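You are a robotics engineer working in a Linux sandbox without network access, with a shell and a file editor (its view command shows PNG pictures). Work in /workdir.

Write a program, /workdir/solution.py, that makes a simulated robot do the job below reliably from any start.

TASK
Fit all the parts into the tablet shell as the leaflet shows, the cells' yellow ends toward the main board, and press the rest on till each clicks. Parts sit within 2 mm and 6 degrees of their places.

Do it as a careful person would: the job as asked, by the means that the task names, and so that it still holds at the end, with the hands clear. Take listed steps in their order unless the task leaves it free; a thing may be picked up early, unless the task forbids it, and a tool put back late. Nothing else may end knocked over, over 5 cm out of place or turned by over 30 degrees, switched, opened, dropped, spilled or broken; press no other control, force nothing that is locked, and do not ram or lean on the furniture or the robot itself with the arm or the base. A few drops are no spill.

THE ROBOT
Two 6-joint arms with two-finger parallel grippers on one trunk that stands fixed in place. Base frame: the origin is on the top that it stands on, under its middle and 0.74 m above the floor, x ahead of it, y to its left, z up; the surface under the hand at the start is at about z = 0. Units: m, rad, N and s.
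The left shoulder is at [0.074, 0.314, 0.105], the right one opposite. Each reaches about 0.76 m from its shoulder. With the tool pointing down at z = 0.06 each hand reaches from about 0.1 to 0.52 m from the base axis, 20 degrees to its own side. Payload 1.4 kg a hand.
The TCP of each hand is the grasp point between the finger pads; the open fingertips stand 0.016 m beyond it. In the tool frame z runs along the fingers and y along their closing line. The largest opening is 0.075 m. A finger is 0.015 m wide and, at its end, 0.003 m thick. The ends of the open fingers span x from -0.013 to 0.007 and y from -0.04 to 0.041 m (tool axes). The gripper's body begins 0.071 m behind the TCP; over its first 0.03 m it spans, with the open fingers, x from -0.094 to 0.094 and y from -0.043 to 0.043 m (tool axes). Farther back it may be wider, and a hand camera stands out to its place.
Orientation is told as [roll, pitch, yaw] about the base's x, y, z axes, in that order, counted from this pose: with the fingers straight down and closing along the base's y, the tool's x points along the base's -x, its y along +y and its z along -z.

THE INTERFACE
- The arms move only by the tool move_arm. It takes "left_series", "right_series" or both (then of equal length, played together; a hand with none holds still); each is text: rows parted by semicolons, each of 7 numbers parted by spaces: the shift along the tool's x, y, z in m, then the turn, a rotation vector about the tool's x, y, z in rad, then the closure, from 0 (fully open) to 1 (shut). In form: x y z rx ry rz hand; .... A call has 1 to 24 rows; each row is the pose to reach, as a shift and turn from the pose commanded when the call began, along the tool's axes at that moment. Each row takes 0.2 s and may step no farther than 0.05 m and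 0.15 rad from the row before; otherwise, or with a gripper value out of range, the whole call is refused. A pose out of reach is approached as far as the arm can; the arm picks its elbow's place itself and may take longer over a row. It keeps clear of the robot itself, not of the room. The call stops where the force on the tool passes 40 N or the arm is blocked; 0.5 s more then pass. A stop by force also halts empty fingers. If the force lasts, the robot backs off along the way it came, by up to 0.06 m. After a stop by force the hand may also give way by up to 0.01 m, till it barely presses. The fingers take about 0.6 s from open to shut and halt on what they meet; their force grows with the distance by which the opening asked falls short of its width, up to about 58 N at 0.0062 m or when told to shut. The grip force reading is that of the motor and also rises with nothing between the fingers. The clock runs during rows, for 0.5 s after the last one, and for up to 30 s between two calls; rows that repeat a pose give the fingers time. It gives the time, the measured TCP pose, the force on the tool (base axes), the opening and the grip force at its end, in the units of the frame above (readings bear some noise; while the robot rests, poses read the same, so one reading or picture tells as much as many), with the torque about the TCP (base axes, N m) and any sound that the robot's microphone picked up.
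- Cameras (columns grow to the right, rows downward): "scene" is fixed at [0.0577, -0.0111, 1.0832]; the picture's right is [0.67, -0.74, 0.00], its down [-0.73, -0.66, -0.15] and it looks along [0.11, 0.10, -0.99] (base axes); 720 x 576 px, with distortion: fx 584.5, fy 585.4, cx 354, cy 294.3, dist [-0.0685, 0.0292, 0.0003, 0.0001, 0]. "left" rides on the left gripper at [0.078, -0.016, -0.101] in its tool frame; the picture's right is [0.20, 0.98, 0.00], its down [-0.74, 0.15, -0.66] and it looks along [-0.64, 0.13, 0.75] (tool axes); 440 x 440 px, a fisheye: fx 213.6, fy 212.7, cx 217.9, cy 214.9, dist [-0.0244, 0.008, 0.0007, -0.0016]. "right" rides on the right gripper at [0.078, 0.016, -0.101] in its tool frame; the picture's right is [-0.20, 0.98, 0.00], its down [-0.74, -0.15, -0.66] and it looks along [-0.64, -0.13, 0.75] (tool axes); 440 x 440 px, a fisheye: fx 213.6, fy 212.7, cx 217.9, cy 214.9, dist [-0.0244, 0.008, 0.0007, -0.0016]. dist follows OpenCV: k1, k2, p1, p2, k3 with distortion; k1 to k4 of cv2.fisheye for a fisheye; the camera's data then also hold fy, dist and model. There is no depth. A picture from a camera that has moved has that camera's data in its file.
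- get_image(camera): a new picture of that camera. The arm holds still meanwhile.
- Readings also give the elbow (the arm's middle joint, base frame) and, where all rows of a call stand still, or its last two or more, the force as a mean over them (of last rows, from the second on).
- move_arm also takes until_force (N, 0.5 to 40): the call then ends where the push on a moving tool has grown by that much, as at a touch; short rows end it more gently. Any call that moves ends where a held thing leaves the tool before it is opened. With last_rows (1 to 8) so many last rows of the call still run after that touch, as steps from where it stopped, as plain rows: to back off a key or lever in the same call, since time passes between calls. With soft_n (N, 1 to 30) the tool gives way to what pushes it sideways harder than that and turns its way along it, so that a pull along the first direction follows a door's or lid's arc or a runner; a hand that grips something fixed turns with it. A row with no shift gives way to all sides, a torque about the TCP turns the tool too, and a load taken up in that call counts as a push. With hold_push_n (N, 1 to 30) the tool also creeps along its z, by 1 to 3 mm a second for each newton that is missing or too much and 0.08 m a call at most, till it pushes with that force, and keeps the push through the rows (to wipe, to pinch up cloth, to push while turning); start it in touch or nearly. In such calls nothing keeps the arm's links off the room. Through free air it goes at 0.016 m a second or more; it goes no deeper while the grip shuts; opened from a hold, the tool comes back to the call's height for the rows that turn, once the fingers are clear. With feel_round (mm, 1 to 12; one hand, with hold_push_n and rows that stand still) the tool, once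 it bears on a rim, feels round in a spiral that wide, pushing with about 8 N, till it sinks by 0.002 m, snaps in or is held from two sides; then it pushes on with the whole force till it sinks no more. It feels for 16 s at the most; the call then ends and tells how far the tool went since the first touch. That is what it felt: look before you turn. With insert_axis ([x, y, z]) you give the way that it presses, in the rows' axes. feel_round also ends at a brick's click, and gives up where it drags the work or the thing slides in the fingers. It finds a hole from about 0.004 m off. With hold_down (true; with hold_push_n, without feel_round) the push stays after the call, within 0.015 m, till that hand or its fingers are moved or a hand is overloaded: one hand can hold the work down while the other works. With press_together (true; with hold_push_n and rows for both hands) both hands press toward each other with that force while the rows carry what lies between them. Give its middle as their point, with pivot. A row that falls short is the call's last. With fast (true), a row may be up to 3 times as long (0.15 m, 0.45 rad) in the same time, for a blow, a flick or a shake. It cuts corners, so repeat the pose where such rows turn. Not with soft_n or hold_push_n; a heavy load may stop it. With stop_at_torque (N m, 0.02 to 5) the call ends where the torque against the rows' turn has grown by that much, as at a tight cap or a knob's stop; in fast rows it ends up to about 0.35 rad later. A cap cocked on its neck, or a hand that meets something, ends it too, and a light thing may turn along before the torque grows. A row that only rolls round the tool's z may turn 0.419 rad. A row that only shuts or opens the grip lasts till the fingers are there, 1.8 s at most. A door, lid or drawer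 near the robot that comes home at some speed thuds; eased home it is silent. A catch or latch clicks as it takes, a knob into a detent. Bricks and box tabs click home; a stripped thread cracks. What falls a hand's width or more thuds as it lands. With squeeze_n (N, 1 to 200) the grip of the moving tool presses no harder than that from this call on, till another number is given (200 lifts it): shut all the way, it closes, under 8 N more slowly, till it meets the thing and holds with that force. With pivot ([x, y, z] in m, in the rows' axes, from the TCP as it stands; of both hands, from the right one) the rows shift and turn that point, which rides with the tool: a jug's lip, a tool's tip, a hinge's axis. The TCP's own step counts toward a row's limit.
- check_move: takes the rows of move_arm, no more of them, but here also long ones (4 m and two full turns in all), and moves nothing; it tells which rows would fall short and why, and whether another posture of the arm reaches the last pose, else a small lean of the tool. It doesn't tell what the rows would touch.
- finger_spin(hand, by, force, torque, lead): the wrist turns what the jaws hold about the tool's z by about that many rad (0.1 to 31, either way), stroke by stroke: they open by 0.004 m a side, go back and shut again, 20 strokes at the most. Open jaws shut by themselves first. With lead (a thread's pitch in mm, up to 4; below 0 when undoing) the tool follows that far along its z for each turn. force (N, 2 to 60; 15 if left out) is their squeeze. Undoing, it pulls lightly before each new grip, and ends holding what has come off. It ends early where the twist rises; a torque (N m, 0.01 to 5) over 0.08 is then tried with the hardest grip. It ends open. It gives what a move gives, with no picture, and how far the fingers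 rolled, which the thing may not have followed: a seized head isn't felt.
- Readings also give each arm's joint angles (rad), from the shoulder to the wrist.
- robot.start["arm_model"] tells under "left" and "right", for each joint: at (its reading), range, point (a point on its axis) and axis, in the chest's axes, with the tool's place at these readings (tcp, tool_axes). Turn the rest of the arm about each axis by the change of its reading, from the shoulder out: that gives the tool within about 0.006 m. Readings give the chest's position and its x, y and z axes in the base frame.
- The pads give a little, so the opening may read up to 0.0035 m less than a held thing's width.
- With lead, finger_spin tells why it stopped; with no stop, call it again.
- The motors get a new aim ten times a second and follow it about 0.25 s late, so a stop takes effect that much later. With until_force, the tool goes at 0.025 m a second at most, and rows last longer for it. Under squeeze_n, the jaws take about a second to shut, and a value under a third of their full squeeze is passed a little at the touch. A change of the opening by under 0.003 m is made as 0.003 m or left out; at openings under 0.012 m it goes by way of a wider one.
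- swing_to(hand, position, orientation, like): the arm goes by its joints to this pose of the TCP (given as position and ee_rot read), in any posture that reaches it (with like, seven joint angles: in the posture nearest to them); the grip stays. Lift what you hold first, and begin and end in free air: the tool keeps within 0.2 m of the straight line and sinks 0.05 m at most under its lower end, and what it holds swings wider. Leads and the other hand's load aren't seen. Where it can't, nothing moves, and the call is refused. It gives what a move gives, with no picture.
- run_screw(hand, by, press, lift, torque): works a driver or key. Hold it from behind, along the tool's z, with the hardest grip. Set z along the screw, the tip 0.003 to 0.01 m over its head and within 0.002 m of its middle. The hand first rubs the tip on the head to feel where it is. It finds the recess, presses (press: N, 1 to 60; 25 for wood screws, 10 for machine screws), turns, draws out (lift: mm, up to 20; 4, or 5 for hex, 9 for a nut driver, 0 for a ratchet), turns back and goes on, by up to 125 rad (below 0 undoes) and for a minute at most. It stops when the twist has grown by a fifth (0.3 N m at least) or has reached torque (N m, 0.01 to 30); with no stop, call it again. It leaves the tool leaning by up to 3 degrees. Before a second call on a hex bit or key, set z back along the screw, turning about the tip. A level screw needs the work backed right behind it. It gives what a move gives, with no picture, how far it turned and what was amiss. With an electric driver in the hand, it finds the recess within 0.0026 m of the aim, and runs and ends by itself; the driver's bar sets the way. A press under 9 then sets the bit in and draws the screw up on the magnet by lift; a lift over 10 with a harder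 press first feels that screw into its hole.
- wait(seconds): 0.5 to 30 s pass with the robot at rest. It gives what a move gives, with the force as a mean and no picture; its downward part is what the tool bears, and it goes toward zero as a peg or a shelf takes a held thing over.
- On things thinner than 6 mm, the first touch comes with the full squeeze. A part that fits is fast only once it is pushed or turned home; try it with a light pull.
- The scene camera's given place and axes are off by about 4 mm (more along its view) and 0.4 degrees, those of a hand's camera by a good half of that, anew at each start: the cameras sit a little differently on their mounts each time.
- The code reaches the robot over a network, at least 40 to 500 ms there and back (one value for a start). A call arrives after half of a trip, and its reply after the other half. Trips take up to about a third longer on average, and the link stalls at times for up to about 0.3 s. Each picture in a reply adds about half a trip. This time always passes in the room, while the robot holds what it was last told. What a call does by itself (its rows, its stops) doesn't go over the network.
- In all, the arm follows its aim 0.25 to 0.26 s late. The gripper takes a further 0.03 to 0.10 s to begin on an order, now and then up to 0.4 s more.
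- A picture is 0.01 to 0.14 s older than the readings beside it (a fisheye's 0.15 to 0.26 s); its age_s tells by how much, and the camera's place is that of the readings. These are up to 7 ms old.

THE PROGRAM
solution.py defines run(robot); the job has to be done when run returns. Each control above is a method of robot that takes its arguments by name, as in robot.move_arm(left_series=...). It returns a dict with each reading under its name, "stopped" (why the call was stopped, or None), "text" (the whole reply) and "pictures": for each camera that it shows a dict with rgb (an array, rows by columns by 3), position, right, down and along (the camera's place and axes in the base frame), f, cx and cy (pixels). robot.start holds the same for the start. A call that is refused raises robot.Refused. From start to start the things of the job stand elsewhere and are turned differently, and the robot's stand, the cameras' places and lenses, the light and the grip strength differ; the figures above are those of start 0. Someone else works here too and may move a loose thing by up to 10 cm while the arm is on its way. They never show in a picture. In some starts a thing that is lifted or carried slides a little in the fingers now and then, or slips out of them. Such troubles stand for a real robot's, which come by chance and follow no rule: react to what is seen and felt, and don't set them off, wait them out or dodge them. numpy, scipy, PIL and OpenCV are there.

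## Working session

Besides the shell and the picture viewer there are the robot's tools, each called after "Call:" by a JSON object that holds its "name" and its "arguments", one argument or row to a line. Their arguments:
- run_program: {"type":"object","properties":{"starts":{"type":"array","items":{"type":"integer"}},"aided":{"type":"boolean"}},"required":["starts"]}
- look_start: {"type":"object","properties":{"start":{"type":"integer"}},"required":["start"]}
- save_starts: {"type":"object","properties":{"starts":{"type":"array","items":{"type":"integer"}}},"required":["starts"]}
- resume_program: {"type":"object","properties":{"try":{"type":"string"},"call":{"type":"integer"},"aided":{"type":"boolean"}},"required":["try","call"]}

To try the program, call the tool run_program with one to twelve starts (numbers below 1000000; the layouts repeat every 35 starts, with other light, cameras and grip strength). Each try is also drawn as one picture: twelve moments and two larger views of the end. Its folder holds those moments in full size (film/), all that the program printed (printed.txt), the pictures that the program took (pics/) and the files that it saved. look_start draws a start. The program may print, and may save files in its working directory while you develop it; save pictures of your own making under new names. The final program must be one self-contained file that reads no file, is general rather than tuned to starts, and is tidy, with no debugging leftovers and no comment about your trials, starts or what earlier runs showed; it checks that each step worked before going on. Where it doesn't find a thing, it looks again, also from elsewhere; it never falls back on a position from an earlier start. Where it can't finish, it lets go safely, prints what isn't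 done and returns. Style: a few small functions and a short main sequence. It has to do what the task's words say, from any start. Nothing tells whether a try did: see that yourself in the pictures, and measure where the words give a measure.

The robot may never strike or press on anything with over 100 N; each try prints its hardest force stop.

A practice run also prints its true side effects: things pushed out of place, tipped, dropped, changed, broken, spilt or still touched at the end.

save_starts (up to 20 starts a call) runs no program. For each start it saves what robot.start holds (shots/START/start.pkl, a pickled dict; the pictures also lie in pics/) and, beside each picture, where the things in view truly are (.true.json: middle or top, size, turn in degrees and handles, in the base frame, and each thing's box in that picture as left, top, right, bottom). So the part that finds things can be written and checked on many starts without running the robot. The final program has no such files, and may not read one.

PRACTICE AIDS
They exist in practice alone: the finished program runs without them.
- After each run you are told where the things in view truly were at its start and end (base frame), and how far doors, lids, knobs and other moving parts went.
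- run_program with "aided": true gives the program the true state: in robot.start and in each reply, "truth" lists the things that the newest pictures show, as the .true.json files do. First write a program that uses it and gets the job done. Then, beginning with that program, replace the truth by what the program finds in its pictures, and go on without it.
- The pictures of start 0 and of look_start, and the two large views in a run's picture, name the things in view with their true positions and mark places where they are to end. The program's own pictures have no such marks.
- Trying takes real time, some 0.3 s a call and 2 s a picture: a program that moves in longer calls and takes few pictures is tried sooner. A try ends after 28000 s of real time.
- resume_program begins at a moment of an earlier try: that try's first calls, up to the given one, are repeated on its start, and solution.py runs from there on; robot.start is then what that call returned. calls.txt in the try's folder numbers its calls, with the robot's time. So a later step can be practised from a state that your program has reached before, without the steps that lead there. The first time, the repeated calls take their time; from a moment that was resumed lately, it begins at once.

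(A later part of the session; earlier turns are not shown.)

Call:
{"name": "run_program", "arguments": {
  "starts": [42,48,50,56,64,66],
  "aided": true
}}

```text
start 42: the program ran to its end; ended at 67 s after 39 calls; force stops 0; side effects: tb board is still touched; picture: runs/027_start42/film.png
truly, at the start (base frame, m): battery cell middle [0.423, -0.077, 0.006], turned 64.0 degrees; battery cell middle [0.214, -0.029, 0.006], turned 174.0 degrees; main board middle [0.358, -0.387, 0.014], turned 86.0 degrees; short ribbon middle [0.216, -0.373, 0.013], turned -90.0 degrees; short ribbon middle [0.216, -0.417, 0.013], turned -90.0 degrees; speaker box middle [0.241, 0.247, 0.015], turned -69.0 degrees; speaker box middle [0.257, 0.206, 0.015], turned -69.0 degrees; speaker box middle [0.272, 0.165, 0.015], turned -69.0 degrees; speaker box middle [0.287, 0.123, 0.015], turned -69.0 degrees; large camera middle [0.199, 0.161, 0.015], turned -69.0 degrees; small camera middle [0.216, 0.114, 0.015], turned -69.0 degrees; vibration motor middle [0.181, 0.207, 0.014], turned -69.0 degrees; charging board middle [0.215, -0.307, 0.014], turned 90.0 degrees; long ribbon middle [0.351, -0.421, 0.013], turned -90.0 degrees; long shield can middle [0.284, -0.36, 0.013], turned -90.0 degrees; short shield can middle [0.283, -0.3, 0.013], turned -90.0 degrees
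truly, at the end (base frame, m): battery cell middle [0.423, -0.077, 0.006], turned 64.0 degrees; battery cell middle [0.214, -0.029, 0.006], turned 174.0 degrees; main board middle [0.447, -0.298, 0.486], turned -171.0 degrees; short ribbon middle [0.216, -0.373, 0.013], turned -90.0 degrees; short ribbon middle [0.216, -0.417, 0.013], turned -90.0 degrees; speaker box middle [0.287, 0.123, 0.015], turned -69.0 degrees; large camera middle [0.199, 0.161, 0.015], turned -69.0 degrees; small camera middle [0.216, 0.114, 0.015], turned -69.0 degrees; vibration motor middle [0.181, 0.207, 0.014], turned -69.0 degrees; charging board middle [0.215, -0.307, 0.014], turned 90.0 degrees; long ribbon middle [0.351, -0.421, 0.013], turned -90.0 degrees; long shield can middle [0.283, -0.36, 0.013], turned -90.0 degrees; short shield can middle [0.283, -0.3, 0.013], turned -90.0 degrees; copper heat spreader middle [0.333, -0.33, 0.013], turned -90.0 degrees; leaflet middle [0.589, -0.185, 0.133], turned -90.0 degrees

start 48: the program ran to its end; ended at 39 s after 25 calls; force stops 0; side effects: tb board is still touched; picture: runs/027_start48/film.png
truly, at the start (base frame, m): battery cell middle [0.156, 0.091, 0.002], turned 172.0 degrees; battery cell middle [0.169, -0.068, 0.002], turned -164.0 degrees; main board middle [0.415, -0.561, 0.01], turned -77.0 degrees; short ribbon middle [0.216, -0.534, 0.013], turned -72.0 degrees; short ribbon middle [0.229, -0.576, 0.013], turned -72.0 degrees; speaker box middle [0.339, 0.115, 0.015], turned -90.0 degrees; speaker box middle [0.339, 0.071, 0.015], turned -90.0 degrees; speaker box middle [0.338, 0.027, 0.015], turned -90.0 degrees; speaker box middle [0.338, -0.017, 0.015], turned -90.0 degrees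; large camera middle [0.269, 0.05, 0.015], turned -90.0 degrees; small camera middle [0.268, 0.0, 0.015], turned -90.0 degrees; vibration motor middle [0.269, 0.1, 0.014], turned -90.0 degrees; charging board middle [0.195, -0.471, 0.014], turned 108.0 degrees; long ribbon middle [0.359, -0.538, 0.014], turned -72.0 degrees; long shield can middle [0.276, -0.5, 0.013], turned -72.0 degrees; short shield can middle [0.258, -0.443, 0.013], turned -72.0 degrees
truly, at the end (base frame, m): battery cell middle [0.156, 0.091, 0.002], turned 172.0 degrees; battery cell middle [0.169, -0.068, 0.002], turned -164.0 degrees; main board middle [0.443, -0.301, 0.499], turned 7.0 degrees; short ribbon middle [0.216, -0.534, 0.013], turned -72.0 degrees; short ribbon middle [0.229, -0.576, 0.013], turned -72.0 degrees; speaker box middle [0.339, 0.115, 0.015], turned -90.0 degrees; speaker box middle [0.339, 0.071, 0.015], turned -90.0 degrees; speaker box middle [0.338, 0.027, 0.015], turned -90.0 degrees; speaker box middle [0.338, -0.017, 0.015], turned -90.0 degrees; large camera middle [0.269, 0.05, 0.015], turned -90.0 degrees; small camera middle [0.268, 0.0, 0.015], turned -90.0 degrees; vibration motor middle [0.269, 0.1, 0.014], turned -90.0 degrees; charging board middle [0.195, -0.471, 0.014], turned 108.0 degrees; long ribbon middle [0.359, -0.537, 0.013], turned -72.0 degrees; long shield can middle [0.276, -0.5, 0.013], turned -72.0 degrees; short shield can middle [0.258, -0.443, 0.013], turned -72.0 degrees

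start 50: the program ran to its end; ended at 68 s after 38 calls; force stops 0; side effects: tb board is still touched; picture: runs/027_start50/film.png
truly, at the start (base frame, m): battery cell middle [0.213, -0.062, 0.006], turned 113.0 degrees; battery cell middle [0.307, 0.236, 0.006], turned 16.0 degrees; main board middle [0.338, -0.575, 0.016], turned -68.0 degrees; short ribbon middle [0.178, -0.492, 0.013], turned -103.0 degrees; short ribbon middle [0.168, -0.535, 0.013], turned -103.0 degrees; speaker box middle [0.32, 0.111, 0.015], turned -90.0 degrees; speaker box middle [0.32, 0.067, 0.015], turned -90.0 degrees; speaker box middle [0.32, 0.023, 0.015], turned -90.0 degrees; speaker box middle [0.32, -0.021, 0.015], turned -90.0 degrees; large camera middle [0.25, 0.045, 0.015], turned -90.0 degrees; small camera middle [0.25, -0.005, 0.015], turned -90.0 degrees; vibration motor middle [0.25, 0.095, 0.014], turned -90.0 degrees; charging board middle [0.193, -0.428, 0.014], turned 77.0 degrees; long ribbon middle [0.298, -0.57, 0.013], turned -103.0 degrees; long shield can middle [0.247, -0.495, 0.013], turned -103.0 degrees; short shield can middle [0.261, -0.437, 0.013], turned -103.0 degrees
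truly, at the end (base frame, m): battery cell middle [0.213, -0.062, 0.006], turned 113.0 degrees; battery cell middle [0.307, 0.236, 0.006], turned 16.0 degrees; main board middle [0.475, -0.293, 0.457], turned -4.0 degrees; speaker box middle [0.32, 0.111, 0.015], turned -90.0 degrees; speaker box middle [0.32, 0.067, 0.015], turned -90.0 degrees; speaker box middle [0.32, 0.023, 0.015], turned -90.0 degrees; speaker box middle [0.32, -0.021, 0.015], turned -90.0 degrees; large camera middle [0.25, 0.045, 0.015], turned -90.0 degrees; small camera middle [0.25, -0.005, 0.015], turned -90.0 degrees; vibration motor middle [0.25, 0.095, 0.014], turned -90.0 degrees; charging board middle [0.193, -0.428, 0.014], turned 77.0 degrees; long shield can middle [0.247, -0.495, 0.013], turned -103.0 degrees; short shield can middle [0.261, -0.437, 0.013], turned -103.0 degrees; copper heat spreader middle [0.303, -0.478, 0.013], turned -103.0 degrees; leaflet middle [0.609, -0.289, 0.133], turned -90.0 degrees

start 56: the program ran to its end; ended at 147 s after 92 calls; force stops 0; side effects: tb board is still touched; picture: runs/027_start56/film.png
truly, at the start (base frame, m): battery cell middle [0.115, 0.059, 0.002], turned 11.0 degrees; battery cell middle [0.392, 0.266, 0.01], turned 165.0 degrees; main board middle [0.302, -0.389, 0.015], turned -75.0 degrees; short ribbon middle [0.21, -0.396, 0.013], turned -115.0 degrees; short ribbon middle [0.191, -0.436, 0.013], turned -115.0 degrees; speaker box middle [0.299, 0.239, 0.015], turned -87.0 degrees; speaker box middle [0.301, 0.195, 0.015], turned -87.0 degrees; speaker box middle [0.303, 0.151, 0.015], turned -87.0 degrees; speaker box middle [0.305, 0.107, 0.015], turned -87.0 degrees; large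 camera middle [0.232, 0.17, 0.015], turned -87.0 degrees; small camera middle [0.235, 0.12, 0.015], turned -87.0 degrees; vibration motor middle [0.229, 0.22, 0.014], turned -87.0 degrees; charging board middle [0.238, -0.336, 0.014], turned 65.0 degrees; long ribbon middle [0.311, -0.497, 0.013], turned -115.0 degrees; long shield can middle [0.277, -0.414, 0.013], turned -115.0 degrees; short shield can middle [0.303, -0.359, 0.013], turned -115.0 degrees
truly, at the end (base frame, m): battery cell middle [0.115, 0.059, 0.002], turned 11.0 degrees; battery cell middle [0.392, 0.266, 0.01], turned 165.0 degrees; main board middle [0.441, -0.3, 0.525], turned -91.0 degrees; short ribbon middle [0.21, -0.397, 0.013], turned -115.0 degrees; speaker box middle [0.299, 0.239, 0.015], turned -87.0 degrees; speaker box middle [0.301, 0.195, 0.015], turned -87.0 degrees; speaker box middle [0.303, 0.151, 0.015], turned -87.0 degrees; speaker box middle [0.305, 0.107, 0.015], turned -87.0 degrees; large camera middle [0.232, 0.17, 0.015], turned -87.0 degrees; small camera middle [0.235, 0.12, 0.015], turned -87.0 degrees; vibration motor middle [0.229, 0.22, 0.014], turned -87.0 degrees; charging board middle [0.238, -0.338, 0.014], turned 65.0 degrees; long ribbon middle [0.311, -0.498, 0.013], turned -115.0 degrees; long shield can middle [0.296, -0.414, 0.006], turned -95.0 degrees; short shield can middle [0.298, -0.358, 0.013], turned -114.0 degrees; copper heat spreader middle [0.325, -0.403, 0.01], turned -115.0 degrees

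start 64: the program ran to its end; ended at 107 s after 53 calls; force stops 0; side effects: none; picture: runs/027_start64/film.png
truly, at the start (base frame, m): battery cell middle [0.462, 0.245, 0.009], turned 96.0 degrees; battery cell middle [0.283, 0.326, 0.006], turned 77.0 degrees; main board middle [0.259, -0.454, 0.013], turned -175.0 degrees; short ribbon middle [0.193, -0.375, 0.013], turned -105.0 degrees; short ribbon middle [0.182, -0.418, 0.013], turned -105.0 degrees; speaker box middle [0.328, 0.216, 0.015], turned -88.0 degrees; speaker box middle [0.33, 0.172, 0.015], turned -88.0 degrees; speaker box middle [0.331, 0.128, 0.015], turned -88.0 degrees; speaker box middle [0.332, 0.084, 0.015], turned -88.0 degrees; large camera middle [0.26, 0.148, 0.015], turned -88.0 degrees; vibration motor middle [0.259, 0.198, 0.014], turned -88.0 degrees; charging board middle [0.21, -0.312, 0.014], turned 75.0 degrees; long ribbon middle [0.311, -0.458, 0.014], turned -105.0 degrees; long shield can middle [0.262, -0.38, 0.013], turned -105.0 degrees; short shield can middle [0.278, -0.322, 0.013], turned -105.0 degrees; copper heat spreader middle [0.318, -0.364, 0.013], turned -105.0 degrees
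truly, at the end (base frame, m): battery cell middle [0.462, 0.245, 0.009], turned 96.0 degrees; battery cell middle [0.283, 0.326, 0.006], turned 77.0 degrees; main board middle [0.232, -0.524, 0.002], turned 178.0 degrees; short ribbon middle [0.193, -0.375, 0.013], turned -105.0 degrees; short ribbon middle [0.182, -0.418, 0.013], turned -105.0 degrees; speaker box middle [0.328, 0.216, 0.015], turned -88.0 degrees; speaker box middle [0.33, 0.172, 0.015], turned -88.0 degrees; speaker box middle [0.331, 0.128, 0.015], turned -88.0 degrees; speaker box middle [0.332, 0.084, 0.015], turned -88.0 degrees; large camera middle [0.26, 0.148, 0.015], turned -88.0 degrees; small camera middle [0.262, 0.098, 0.015], turned -88.0 degrees; vibration motor middle [0.259, 0.198, 0.014], turned -88.0 degrees; charging board middle [0.21, -0.312, 0.014], turned 75.0 degrees; long ribbon middle [0.309, -0.464, 0.01], turned -105.0 degrees; long shield can middle [0.262, -0.38, 0.013], turned -105.0 degrees; short shield can middle [0.278, -0.322, 0.013], turned -105.0 degrees

start 66: the program ran to its end; ended at 50 s after 32 calls; force stops 0; side effects: tb board is still touched; picture: runs/027_start66/film.png
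truly, at the start (base frame, m): battery cell middle [0.152, 0.151, 0.002], turned 46.0 degrees; battery cell middle [0.206, -0.052, 0.006], turned -159.0 degrees; main board middle [0.302, -0.382, 0.013], turned -93.0 degrees; short ribbon middle [0.256, -0.405, 0.013], turned -64.0 degrees; short ribbon middle [0.275, -0.445, 0.013], turned -65.0 degrees; speaker box middle [0.337, 0.252, 0.015], turned -87.0 degrees; speaker box middle [0.339, 0.208, 0.015], turned -87.0 degrees; speaker box middle [0.342, 0.164, 0.015], turned -87.0 degrees; speaker box middle [0.344, 0.12, 0.015], turned -87.0 degrees; large camera middle [0.271, 0.182, 0.015], turned -87.0 degrees; small camera middle [0.273, 0.132, 0.015], turned -87.0 degrees; vibration motor middle [0.268, 0.232, 0.014], turned -87.0 degrees; charging board middle [0.228, -0.346, 0.014], turned 116.0 degrees; long ribbon middle [0.399, -0.39, 0.013], turned -64.0 degrees; long shield can middle [0.312, -0.364, 0.014], turned -64.0 degrees; short shield can middle [0.286, -0.31, 0.013], turned -64.0 degrees
truly, at the end (base frame, m): battery cell middle [0.152, 0.151, 0.002], turned 46.0 degrees; battery cell middle [0.206, -0.052, 0.006], turned -159.0 degrees; main board middle [0.448, -0.297, 0.479], turned 145.0 degrees; short ribbon middle [0.256, -0.405, 0.013], turned -64.0 degrees; short ribbon middle [0.275, -0.445, 0.013], turned -65.0 degrees; speaker box middle [0.337, 0.252, 0.015], turned -87.0 degrees; speaker box middle [0.339, 0.208, 0.015], turned -87.0 degrees; speaker box middle [0.342, 0.164, 0.015], turned -87.0 degrees; speaker box middle [0.344, 0.12, 0.015], turned -87.0 degrees; large camera middle [0.271, 0.182, 0.015], turned -87.0 degrees; small camera middle [0.273, 0.132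, 0.015], turned -87.0 degrees; vibration motor middle [0.268, 0.232, 0.014], turned -87.0 degrees; charging board middle [0.228, -0.346, 0.014], turned 116.0 degrees; long ribbon middle [0.399, -0.39, 0.013], turned -64.0 degrees; long shield can middle [0.313, -0.365, 0.013], turned -64.0 degrees; short shield can middle [0.286, -0.31, 0.013], turned -64.0 degrees
```

```bash
cd /workdir && ls && wc -l src/* && ls tries 2>/dev/null | tail -5
```

```text
build.py
dev
ed.py
exp
lg.py
ls.py
pics
runs
shots
solution.py
src
st.py
start0
tab.py
v
  103 src/p1_geometry.py
  143 src/p2_shapes.py
   77 src/p3_belief.py
  272 src/p4_vision.py
   58 src/p4b_search.py
  262 src/p5_arm.py
  261 src/p6_bench.py
  140 src/p7_plan.py
  300 src/p8_job.py
 1616 total
```

```bash
cd /workdir && cat src/p1* src/p2*
```

```text
import collections
import contextlib
import copy
import itertools
import re
import time

import cv2
import numpy as np
from numpy.linalg import inv, norm
from scipy import fft, optimize
from scipy.spatial.transform import Rotation

MM = 1e-3


# ---------------------------------------------------------------- geometry

def frame(shift=(0, 0, 0), turn=(0, 0, 0)):
    """4 x 4 pose from a shift and a rotation vector or matrix."""
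    pose = np.eye(4)
    pose[:3, :3] = turn if np.ndim(turn) == 2 else cv2.Rodrigues(np.array(turn, float))[0]
    pose[:3, 3] = shift
    return pose


def flat(x=0, y=0, z=0, yaw=0):
    return frame((x, y, z), (0, 0, yaw))


def twist(pose):
    """Shift and rotation vector of any number of poses."""
    turn = Rotation.from_matrix(pose[..., :3, :3].reshape(-1, 3, 3)).as_rotvec()
    return np.concatenate([pose[..., :3, 3], turn.reshape(*pose.shape[:-2], 3)], -1)


def untwist(step):
    return frame(step[:3], step[3:])


def apply(pose, points):
    return np.asarray(points) @ pose[:3, :3].T + pose[:3, 3]


def unit(v):
    return v / (norm(v, axis=-1, keepdims=True) + 1e-12)


def adjoint(pose):
    matrix = np.zeros((6, 6))
    matrix[:3, :3] = matrix[3:, 3:] = pose[:3, :3]
    matrix[:3, 3:] = np.cross(pose[:3, 3], pose[:3, :3].T).T
    return matrix


def heading(pose):
    return np.arctan2(pose[1, 0], pose[0, 0])


def raised(pose, by):
    return flat(z=by) @ pose


YCC = np.array([[1 / 3, 1 / 3, 1 / 3], [.5, -.5, 0], [.25, .25, -.5]])


class Solid:
    """Convex solid between two rings of corners (mm), painted (red, green, blue, spread).

    edges names those to look for in pictures: t(op), b(ottom), v(ertical)."""

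    def __init__(self, low, high, top, side=None, edges='tbv'):
        low, high = np.array(low) * MM, np.array(high) * MM
        next_low, next_high = np.roll(low, -1, 0), np.roll(high, -1, 0)
        self.corners = np.r_[low, high]
        self.normals = np.r_[[[0, 0, 1], [0, 0, -1]], unit(np.cross(next_low - low, high - low))]
        self.offsets = (self.normals @ self.corners.T).max(1)
        side = side or (*(.6 * np.array(top[:3])), .7 * top[3] + 12)
        paint = np.array([top] + [side] * (len(low) + 1), float)
        self.paint = np.c_[paint[:, :3] @ YCC.T, paint[:, 3]]
        self.face = np.minimum(np.arange(len(paint)), 5 if len(low) == 4 else 2)
        ends = {'t': (high, next_high), 'b': (low, next_low), 'v': (low, high)}
        self.edges = np.concatenate([np.stack(ends[k], 1) for k in edges] + [np.zeros((0, 2, 3))])

    def moved(self, pose):
        solid = copy.copy(self)
        solid.corners, solid.offsets = apply(pose, self.corners), self.offsets + self.normals @ pose[:3, 3]
        return solid


def outline(width, length, radius=0):
    if not radius:
        return np.array([[1, 1], [-1, 1], [-1, -1], [1, -1]]) * (width / 2, length / 2)
    angle = (np.arange(16) + .5) * np.pi / 8
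    ring = np.c_[np.cos(angle), np.sin(angle)]
    return np.sign(ring) * (width / 2 - radius, length / 2 - radius) + 1.013 * radius * ring


def box(x, y, width, length, bottom, top, paint, side=None, radius=0, edges=None):
    ring = outline(width, length, radius) + (x, y)
    if edges is None:
        edges = 'tb' if top - bottom > 2.5 else 't'
    return Solid(np.c_[ring, [bottom] * len(ring)], np.c_[ring, [top] * len(ring)], paint, side, edges)
# ---------------------------------------------------------------- shapes (mm), as the leaflet shows them

ALU, PATCH, BLACK, DARK = (130, 130, 137, 35), (88, 88, 93, 12), (38, 38, 40, 10), (55, 54, 54, 12)
WHITE, PAPER, STEEL, MESH = (180, 183, 183, 15), (205, 203, 195, 20), (150, 148, 145, 60), (115, 112, 112, 25)
GOLD, BLUE, GREEN, YELLOW = (190, 160, 70, 40), (35, 50, 100, 20), (35, 85, 55, 18), (205, 160, 45, 20)
FILM, COPPER, ORANGE, RUBBER = (190, 110, 40, 20), (170, 85, 40, 35), (215, 105, 40, 20), (45, 44, 43, 10)
RIM, VENT = (190, 190, 190, 60), (110, 110, 110, 50)
BOTH = -1, 1

# In the leaflet's order: the places in the shell, whose x runs to the right and y toward the main board.
SEATS = {
    'main board': [(0, 48, 19.3)],
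    'charging board': [(0, -67, 18)],
    'cell': [(-40, -14, 18), (40, -14, 18)],
    'motor': [(-99, 0, 18)],
    'large camera': [(-70, 50, 18)],
    'small camera': [(70, 50, 18)],
    'speaker': [(99 * s, 48 * t, 18) for s in BOTH for t in BOTH],
    'long can': [(-24, 54, 21.9)],
    'short can': [(22, 54, 21.9)],
    'long ribbon': [(0, -13.3, 22.9)],
    'short ribbon': [(-40, 25.4, 22.9), (40, 25.4, 22.9)],
    'spreader': [(-3, 54, 23.9)],
}

# The pedestals of the two trays, with the turn (degrees) of what lies on each.
STANDS = {
    'left tray': [('cell', -42, 75, 0), ('cell', 42, 75, 0), *[('speaker', x, -15, 0) for x in (-66, -22, 22, 66)],
                  ('motor', -50, -85, 0), ('large camera', 0, -85, 0), ('small camera', 50, -85, 0)],
    'right tray': [('main board', -22, 92, 0), ('spreader', -25, 38, 0), ('long can', 5, -12, 0),
                   ('short can', -55, -12, 0), ('charging board', -48, -80.5, 180), ('short ribbon', 18, -80.5, 0),
                   ('short ribbon', 62, -80.5, 0), ('long ribbon', 66, 55, 0)],
}
STREWN = 'main board', 'cell'
SHINY = 'motor', 'large camera', 'small camera', 'long can', 'short can'
SYMMETRY = {'motor': 40, 'large camera': 4, 'small camera': 4, 'main board': 1, 'charging board': 1, 'cell': 1}


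def socket(x, y, width, length, bottom, top):
    return [box(x, y, width, length, bottom, top, BLACK), box(x, y, 9.24, 2.08, top, top + .05, GOLD)]


def fence(x, width):
    return [box(x, 5.9, width, 16, 1.36, 2.79, STEEL), box(x, 5.9, width - 4.4, 11.6, 2.79, 2.84, BLACK)]


def lens(width, bottom, top):
    return box(0, 0, width, width, bottom, top, BLACK, BLACK, width / 2)


def plate(y, width, length, top):
    """Polished steel with a bright rim; its sides mirror the ground and don't show."""
    low, high = outline(width, length) + (0, y), outline(width - 1, length - 1) + (0, y)
    return Solid(np.c_[low, [top - .8] * 4], np.c_[high, [top] * 4], STEEL, RIM, 't')


def can(width):
    return [plate(0, width, 16, 2), *[box(s * width / 4, 4 * t, 1.3, 1.3, 2, 2.02, VENT) for s in BOTH for t in BOTH]]


def ribbon(length):
    return [box(0, 0, 10, length - 13, .3, .7, FILM), *[plate(s * (length - 8) / 2, 12, 8, 2) for s in BOTH]]


SHAPES = {
    'main board': [box(0, 0, 104, 32, 0, 1.36, GREEN), *fence(-24, 30), *fence(22, 22),
                   *[solid for x in (-40, 0, 40) for solid in socket(x, -11.58, 11.77, 5.49, 1.36, 3.78)]],
    'charging board': [box(0, 0, 44, 16, 0, 1.84, BLUE), box(0, -4.5, 8.98, 6.79, 1.84, 4.79, STEEL),
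                       *[box(17.93 * s, 0, 6.22, 11.2, 1.84, 4.42, DARK) for s in BOTH],
                       *socket(0, 3.97, 11.78, 5.1, 1.84, 5)],
    'cell': [box(0, 0, 55, 66, 0, 4.87, STEEL, STEEL, edges='b'), box(0, -4.05, 53.97, 56.3, 4.87, 4.92, DARK, DARK),
             box(0, 28.16, 53.54, 8.48, 4.87, 4.97, YELLOW, YELLOW), box(0, -19.48, 53.97, 8.26, 4.87, 4.97, PAPER, PAPER)],
    'motor': [box(0, 0, 12, 12, 0, 4.55, GOLD, radius=6), box(0, 0, 4.99, 4.99, 4.55, 4.85, BLACK, radius=2.495)],
    'large camera': [box(0, 0, 15, 15, 0, 6.08, STEEL, STEEL, edges='t'), lens(11.21, 6.08, 7.59)],
    'small camera': [box(0, 0, 11, 11, 0, 5.04, STEEL, STEEL, edges='t'), lens(7.82, 5.04, 6.66)],
    'speaker': [box(0, 0, 20, 34, 0, 5.52, DARK, BLACK), box(0, 0, 14.4, 20.5, 5.52, 5.57, MESH)],
    'long can': can(30),
    'short can': can(22),
    'long ribbon': ribbon(108),
    'short ribbon': ribbon(30),
    'spreader': [box(0, 0, 80, 18, 0, 1.1, COPPER)],
}

# Where a part can be gripped: x, y, quarter turns of the hand, width, top of the gripped sides, lowest fingertip.
HANDLES = {
    'main board': [(x, -11.6, quarter, width, 3.8, 1.4) for x in (0, -40, 40) for quarter, width in enumerate((5.5, 11.8))]
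                  + [(x, 0, 0, 32, 1.3, -9) for x in (0, -21, 21)],
    'charging board': [(0, 0, 0, 16, 1.5, -9), (0, 4, 1, 11.8, 5, 1.9), (-9, 0, 0, 16, 1.5, -9), (9, 0, 0, 16, 1.5, -9)],
    'cell': [handle for s in (0, -12, 12) for handle in ((s, 0, 0, 66, 4.8, -9), (0, s, 1, 55, 4.8, -9))],
    'motor': [(0, 0, quarter, 12, 4, 0) for quarter in (0, 1)],
    'large camera': [(0, 0, quarter, 15, 5, 0) for quarter in (0, 1)],
    'small camera': [(0, 0, quarter, 11, 4.5, 0) for quarter in (0, 1)],
    'speaker': [(0, 0, 0, 34, 5.5, -9), (0, 0, 1, 20, 5.5, -9)],
    'long can': [(0, 0, 0, 16, 1.7, -9), (0, 0, 1, 30, 1.7, -9)],
    'short can': [(0, 0, 0, 16, 1.7, -9), (0, 0, 1, 22, 1.7, -9)],
    'long ribbon': [(0, y, 1, 10, .7, -9) for y in (0, -22, 22)] + [(0, 50 * s, 1, 12, 2, -9) for s in BOTH],
    'short ribbon': [(0, 0, 1, 10, .7, -9), (0, 0, 0, 30, 2, -9), (0, -11, 1, 12, 2, -9), (0, 11, 1, 12, 2, -9)],
    'spreader': [(x, 0, 0, 18, 1, -9) for x in (0, -16, 16)],
}
PRESS = {'main board': [(0, 0), (-44, 4), (44, 4)], 'charging board': [(-9, 0), (9, 0)],
         'long ribbon': [(0, 0), (0, 20), (0, -20)], 'short ribbon': [(0, 0), (0, 4)], 'spreader': [(0, 0), (-16, 0), (16, 0)]}


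def extent(name):
    return np.concatenate([solid.corners for solid in SHAPES[name]]).max(0)[:2] / MM


def guides(name, x, y):
    """The mark on the shell's floor under a part, and the angles at its corners."""
    half = extent(name).round(1)
    (a, b), (along, across), top = half + .35, np.minimum(7, .6 * half), 21.1 if name == 'main board' else 20
    solids = [box(x, y, *(2 * half - 2), 18, 18.05, PATCH)]
    for s, t in itertools.product(BOTH, BOTH):
        solids += [box(x + s * (a + .75 - along / 2), y + t * (b + .75), along + 1.5, 1.5, 18, top, BLACK, BLACK, edges='t'),
                   box(x + s * (a + .75), y + t * (b - across / 2), 1.5, across, 18, top, BLACK, BLACK, edges='t')]
    return solids


def shell_shape():
    solids = [box(0, 0, 275, 139, 0, 10, DARK, edges='t'), box(0, 0, 244, 164, 16, 18, ALU, radius=10, edges='')]
    for s in BOTH:
        solids += [box(120.75 * s, 0, 2.5, 144, 16, 21.6, ALU, edges='t'), box(0, 80.75 * s, 224, 2.5, 16, 21.6, ALU, edges='t')]
        solids += [box(128 * s, 45 * t, 12, 30, 10, 20, ORANGE, edges='t') for t in BOTH]
    solids += [box(x, 48, 8, 28, 18, 19.3, ALU) for x in (-44, 0, 44)]
    return solids + [solid for name in SEATS for x, y, z in SEATS[name] if z < 20 for solid in guides(name, x, y)]


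def tray_shape(stands):
    return [box(0, 0, 170, 236, 0, 5.21, WHITE, radius=6.36, edges='t'),
            *[box(x, y, *(2 * extent(name).round(1) - 6), 5.21, 12, WHITE) for name, x, y, _ in stands]]


def finger_shape(side):
    cuts = [(-5.3, 5.35, .3, 2.75, -.8), (-16.7, 5.45, .2, 5.05, -13.9), (-30.1, 5.7, 1.1, 7.5, -28.2), (-42.4, 5.9, 4.2, 28.5, -78.8)]
    rings = [np.c_[outline(x1 - x0, y1 - y0) + ((x0 + x1) / 2, side * (y0 + y1) / 2), [z] * 4] for x0, x1, y0, y1, z in cuts]
    shape = [Solid(low, high, RUBBER, RUBBER, edges) for high, low, edges in zip(rings, rings[1:], ('tv', 'v', 'v'))]
    for solid in shape:
        solid.face[:] = 0
    shape[-1].edges[:, 0] = shape[-1].edges.mean(1)
    return shape


SHAPES.update({name: tray_shape(stands) for name, stands in STANDS.items()}, shell=shell_shape())
```

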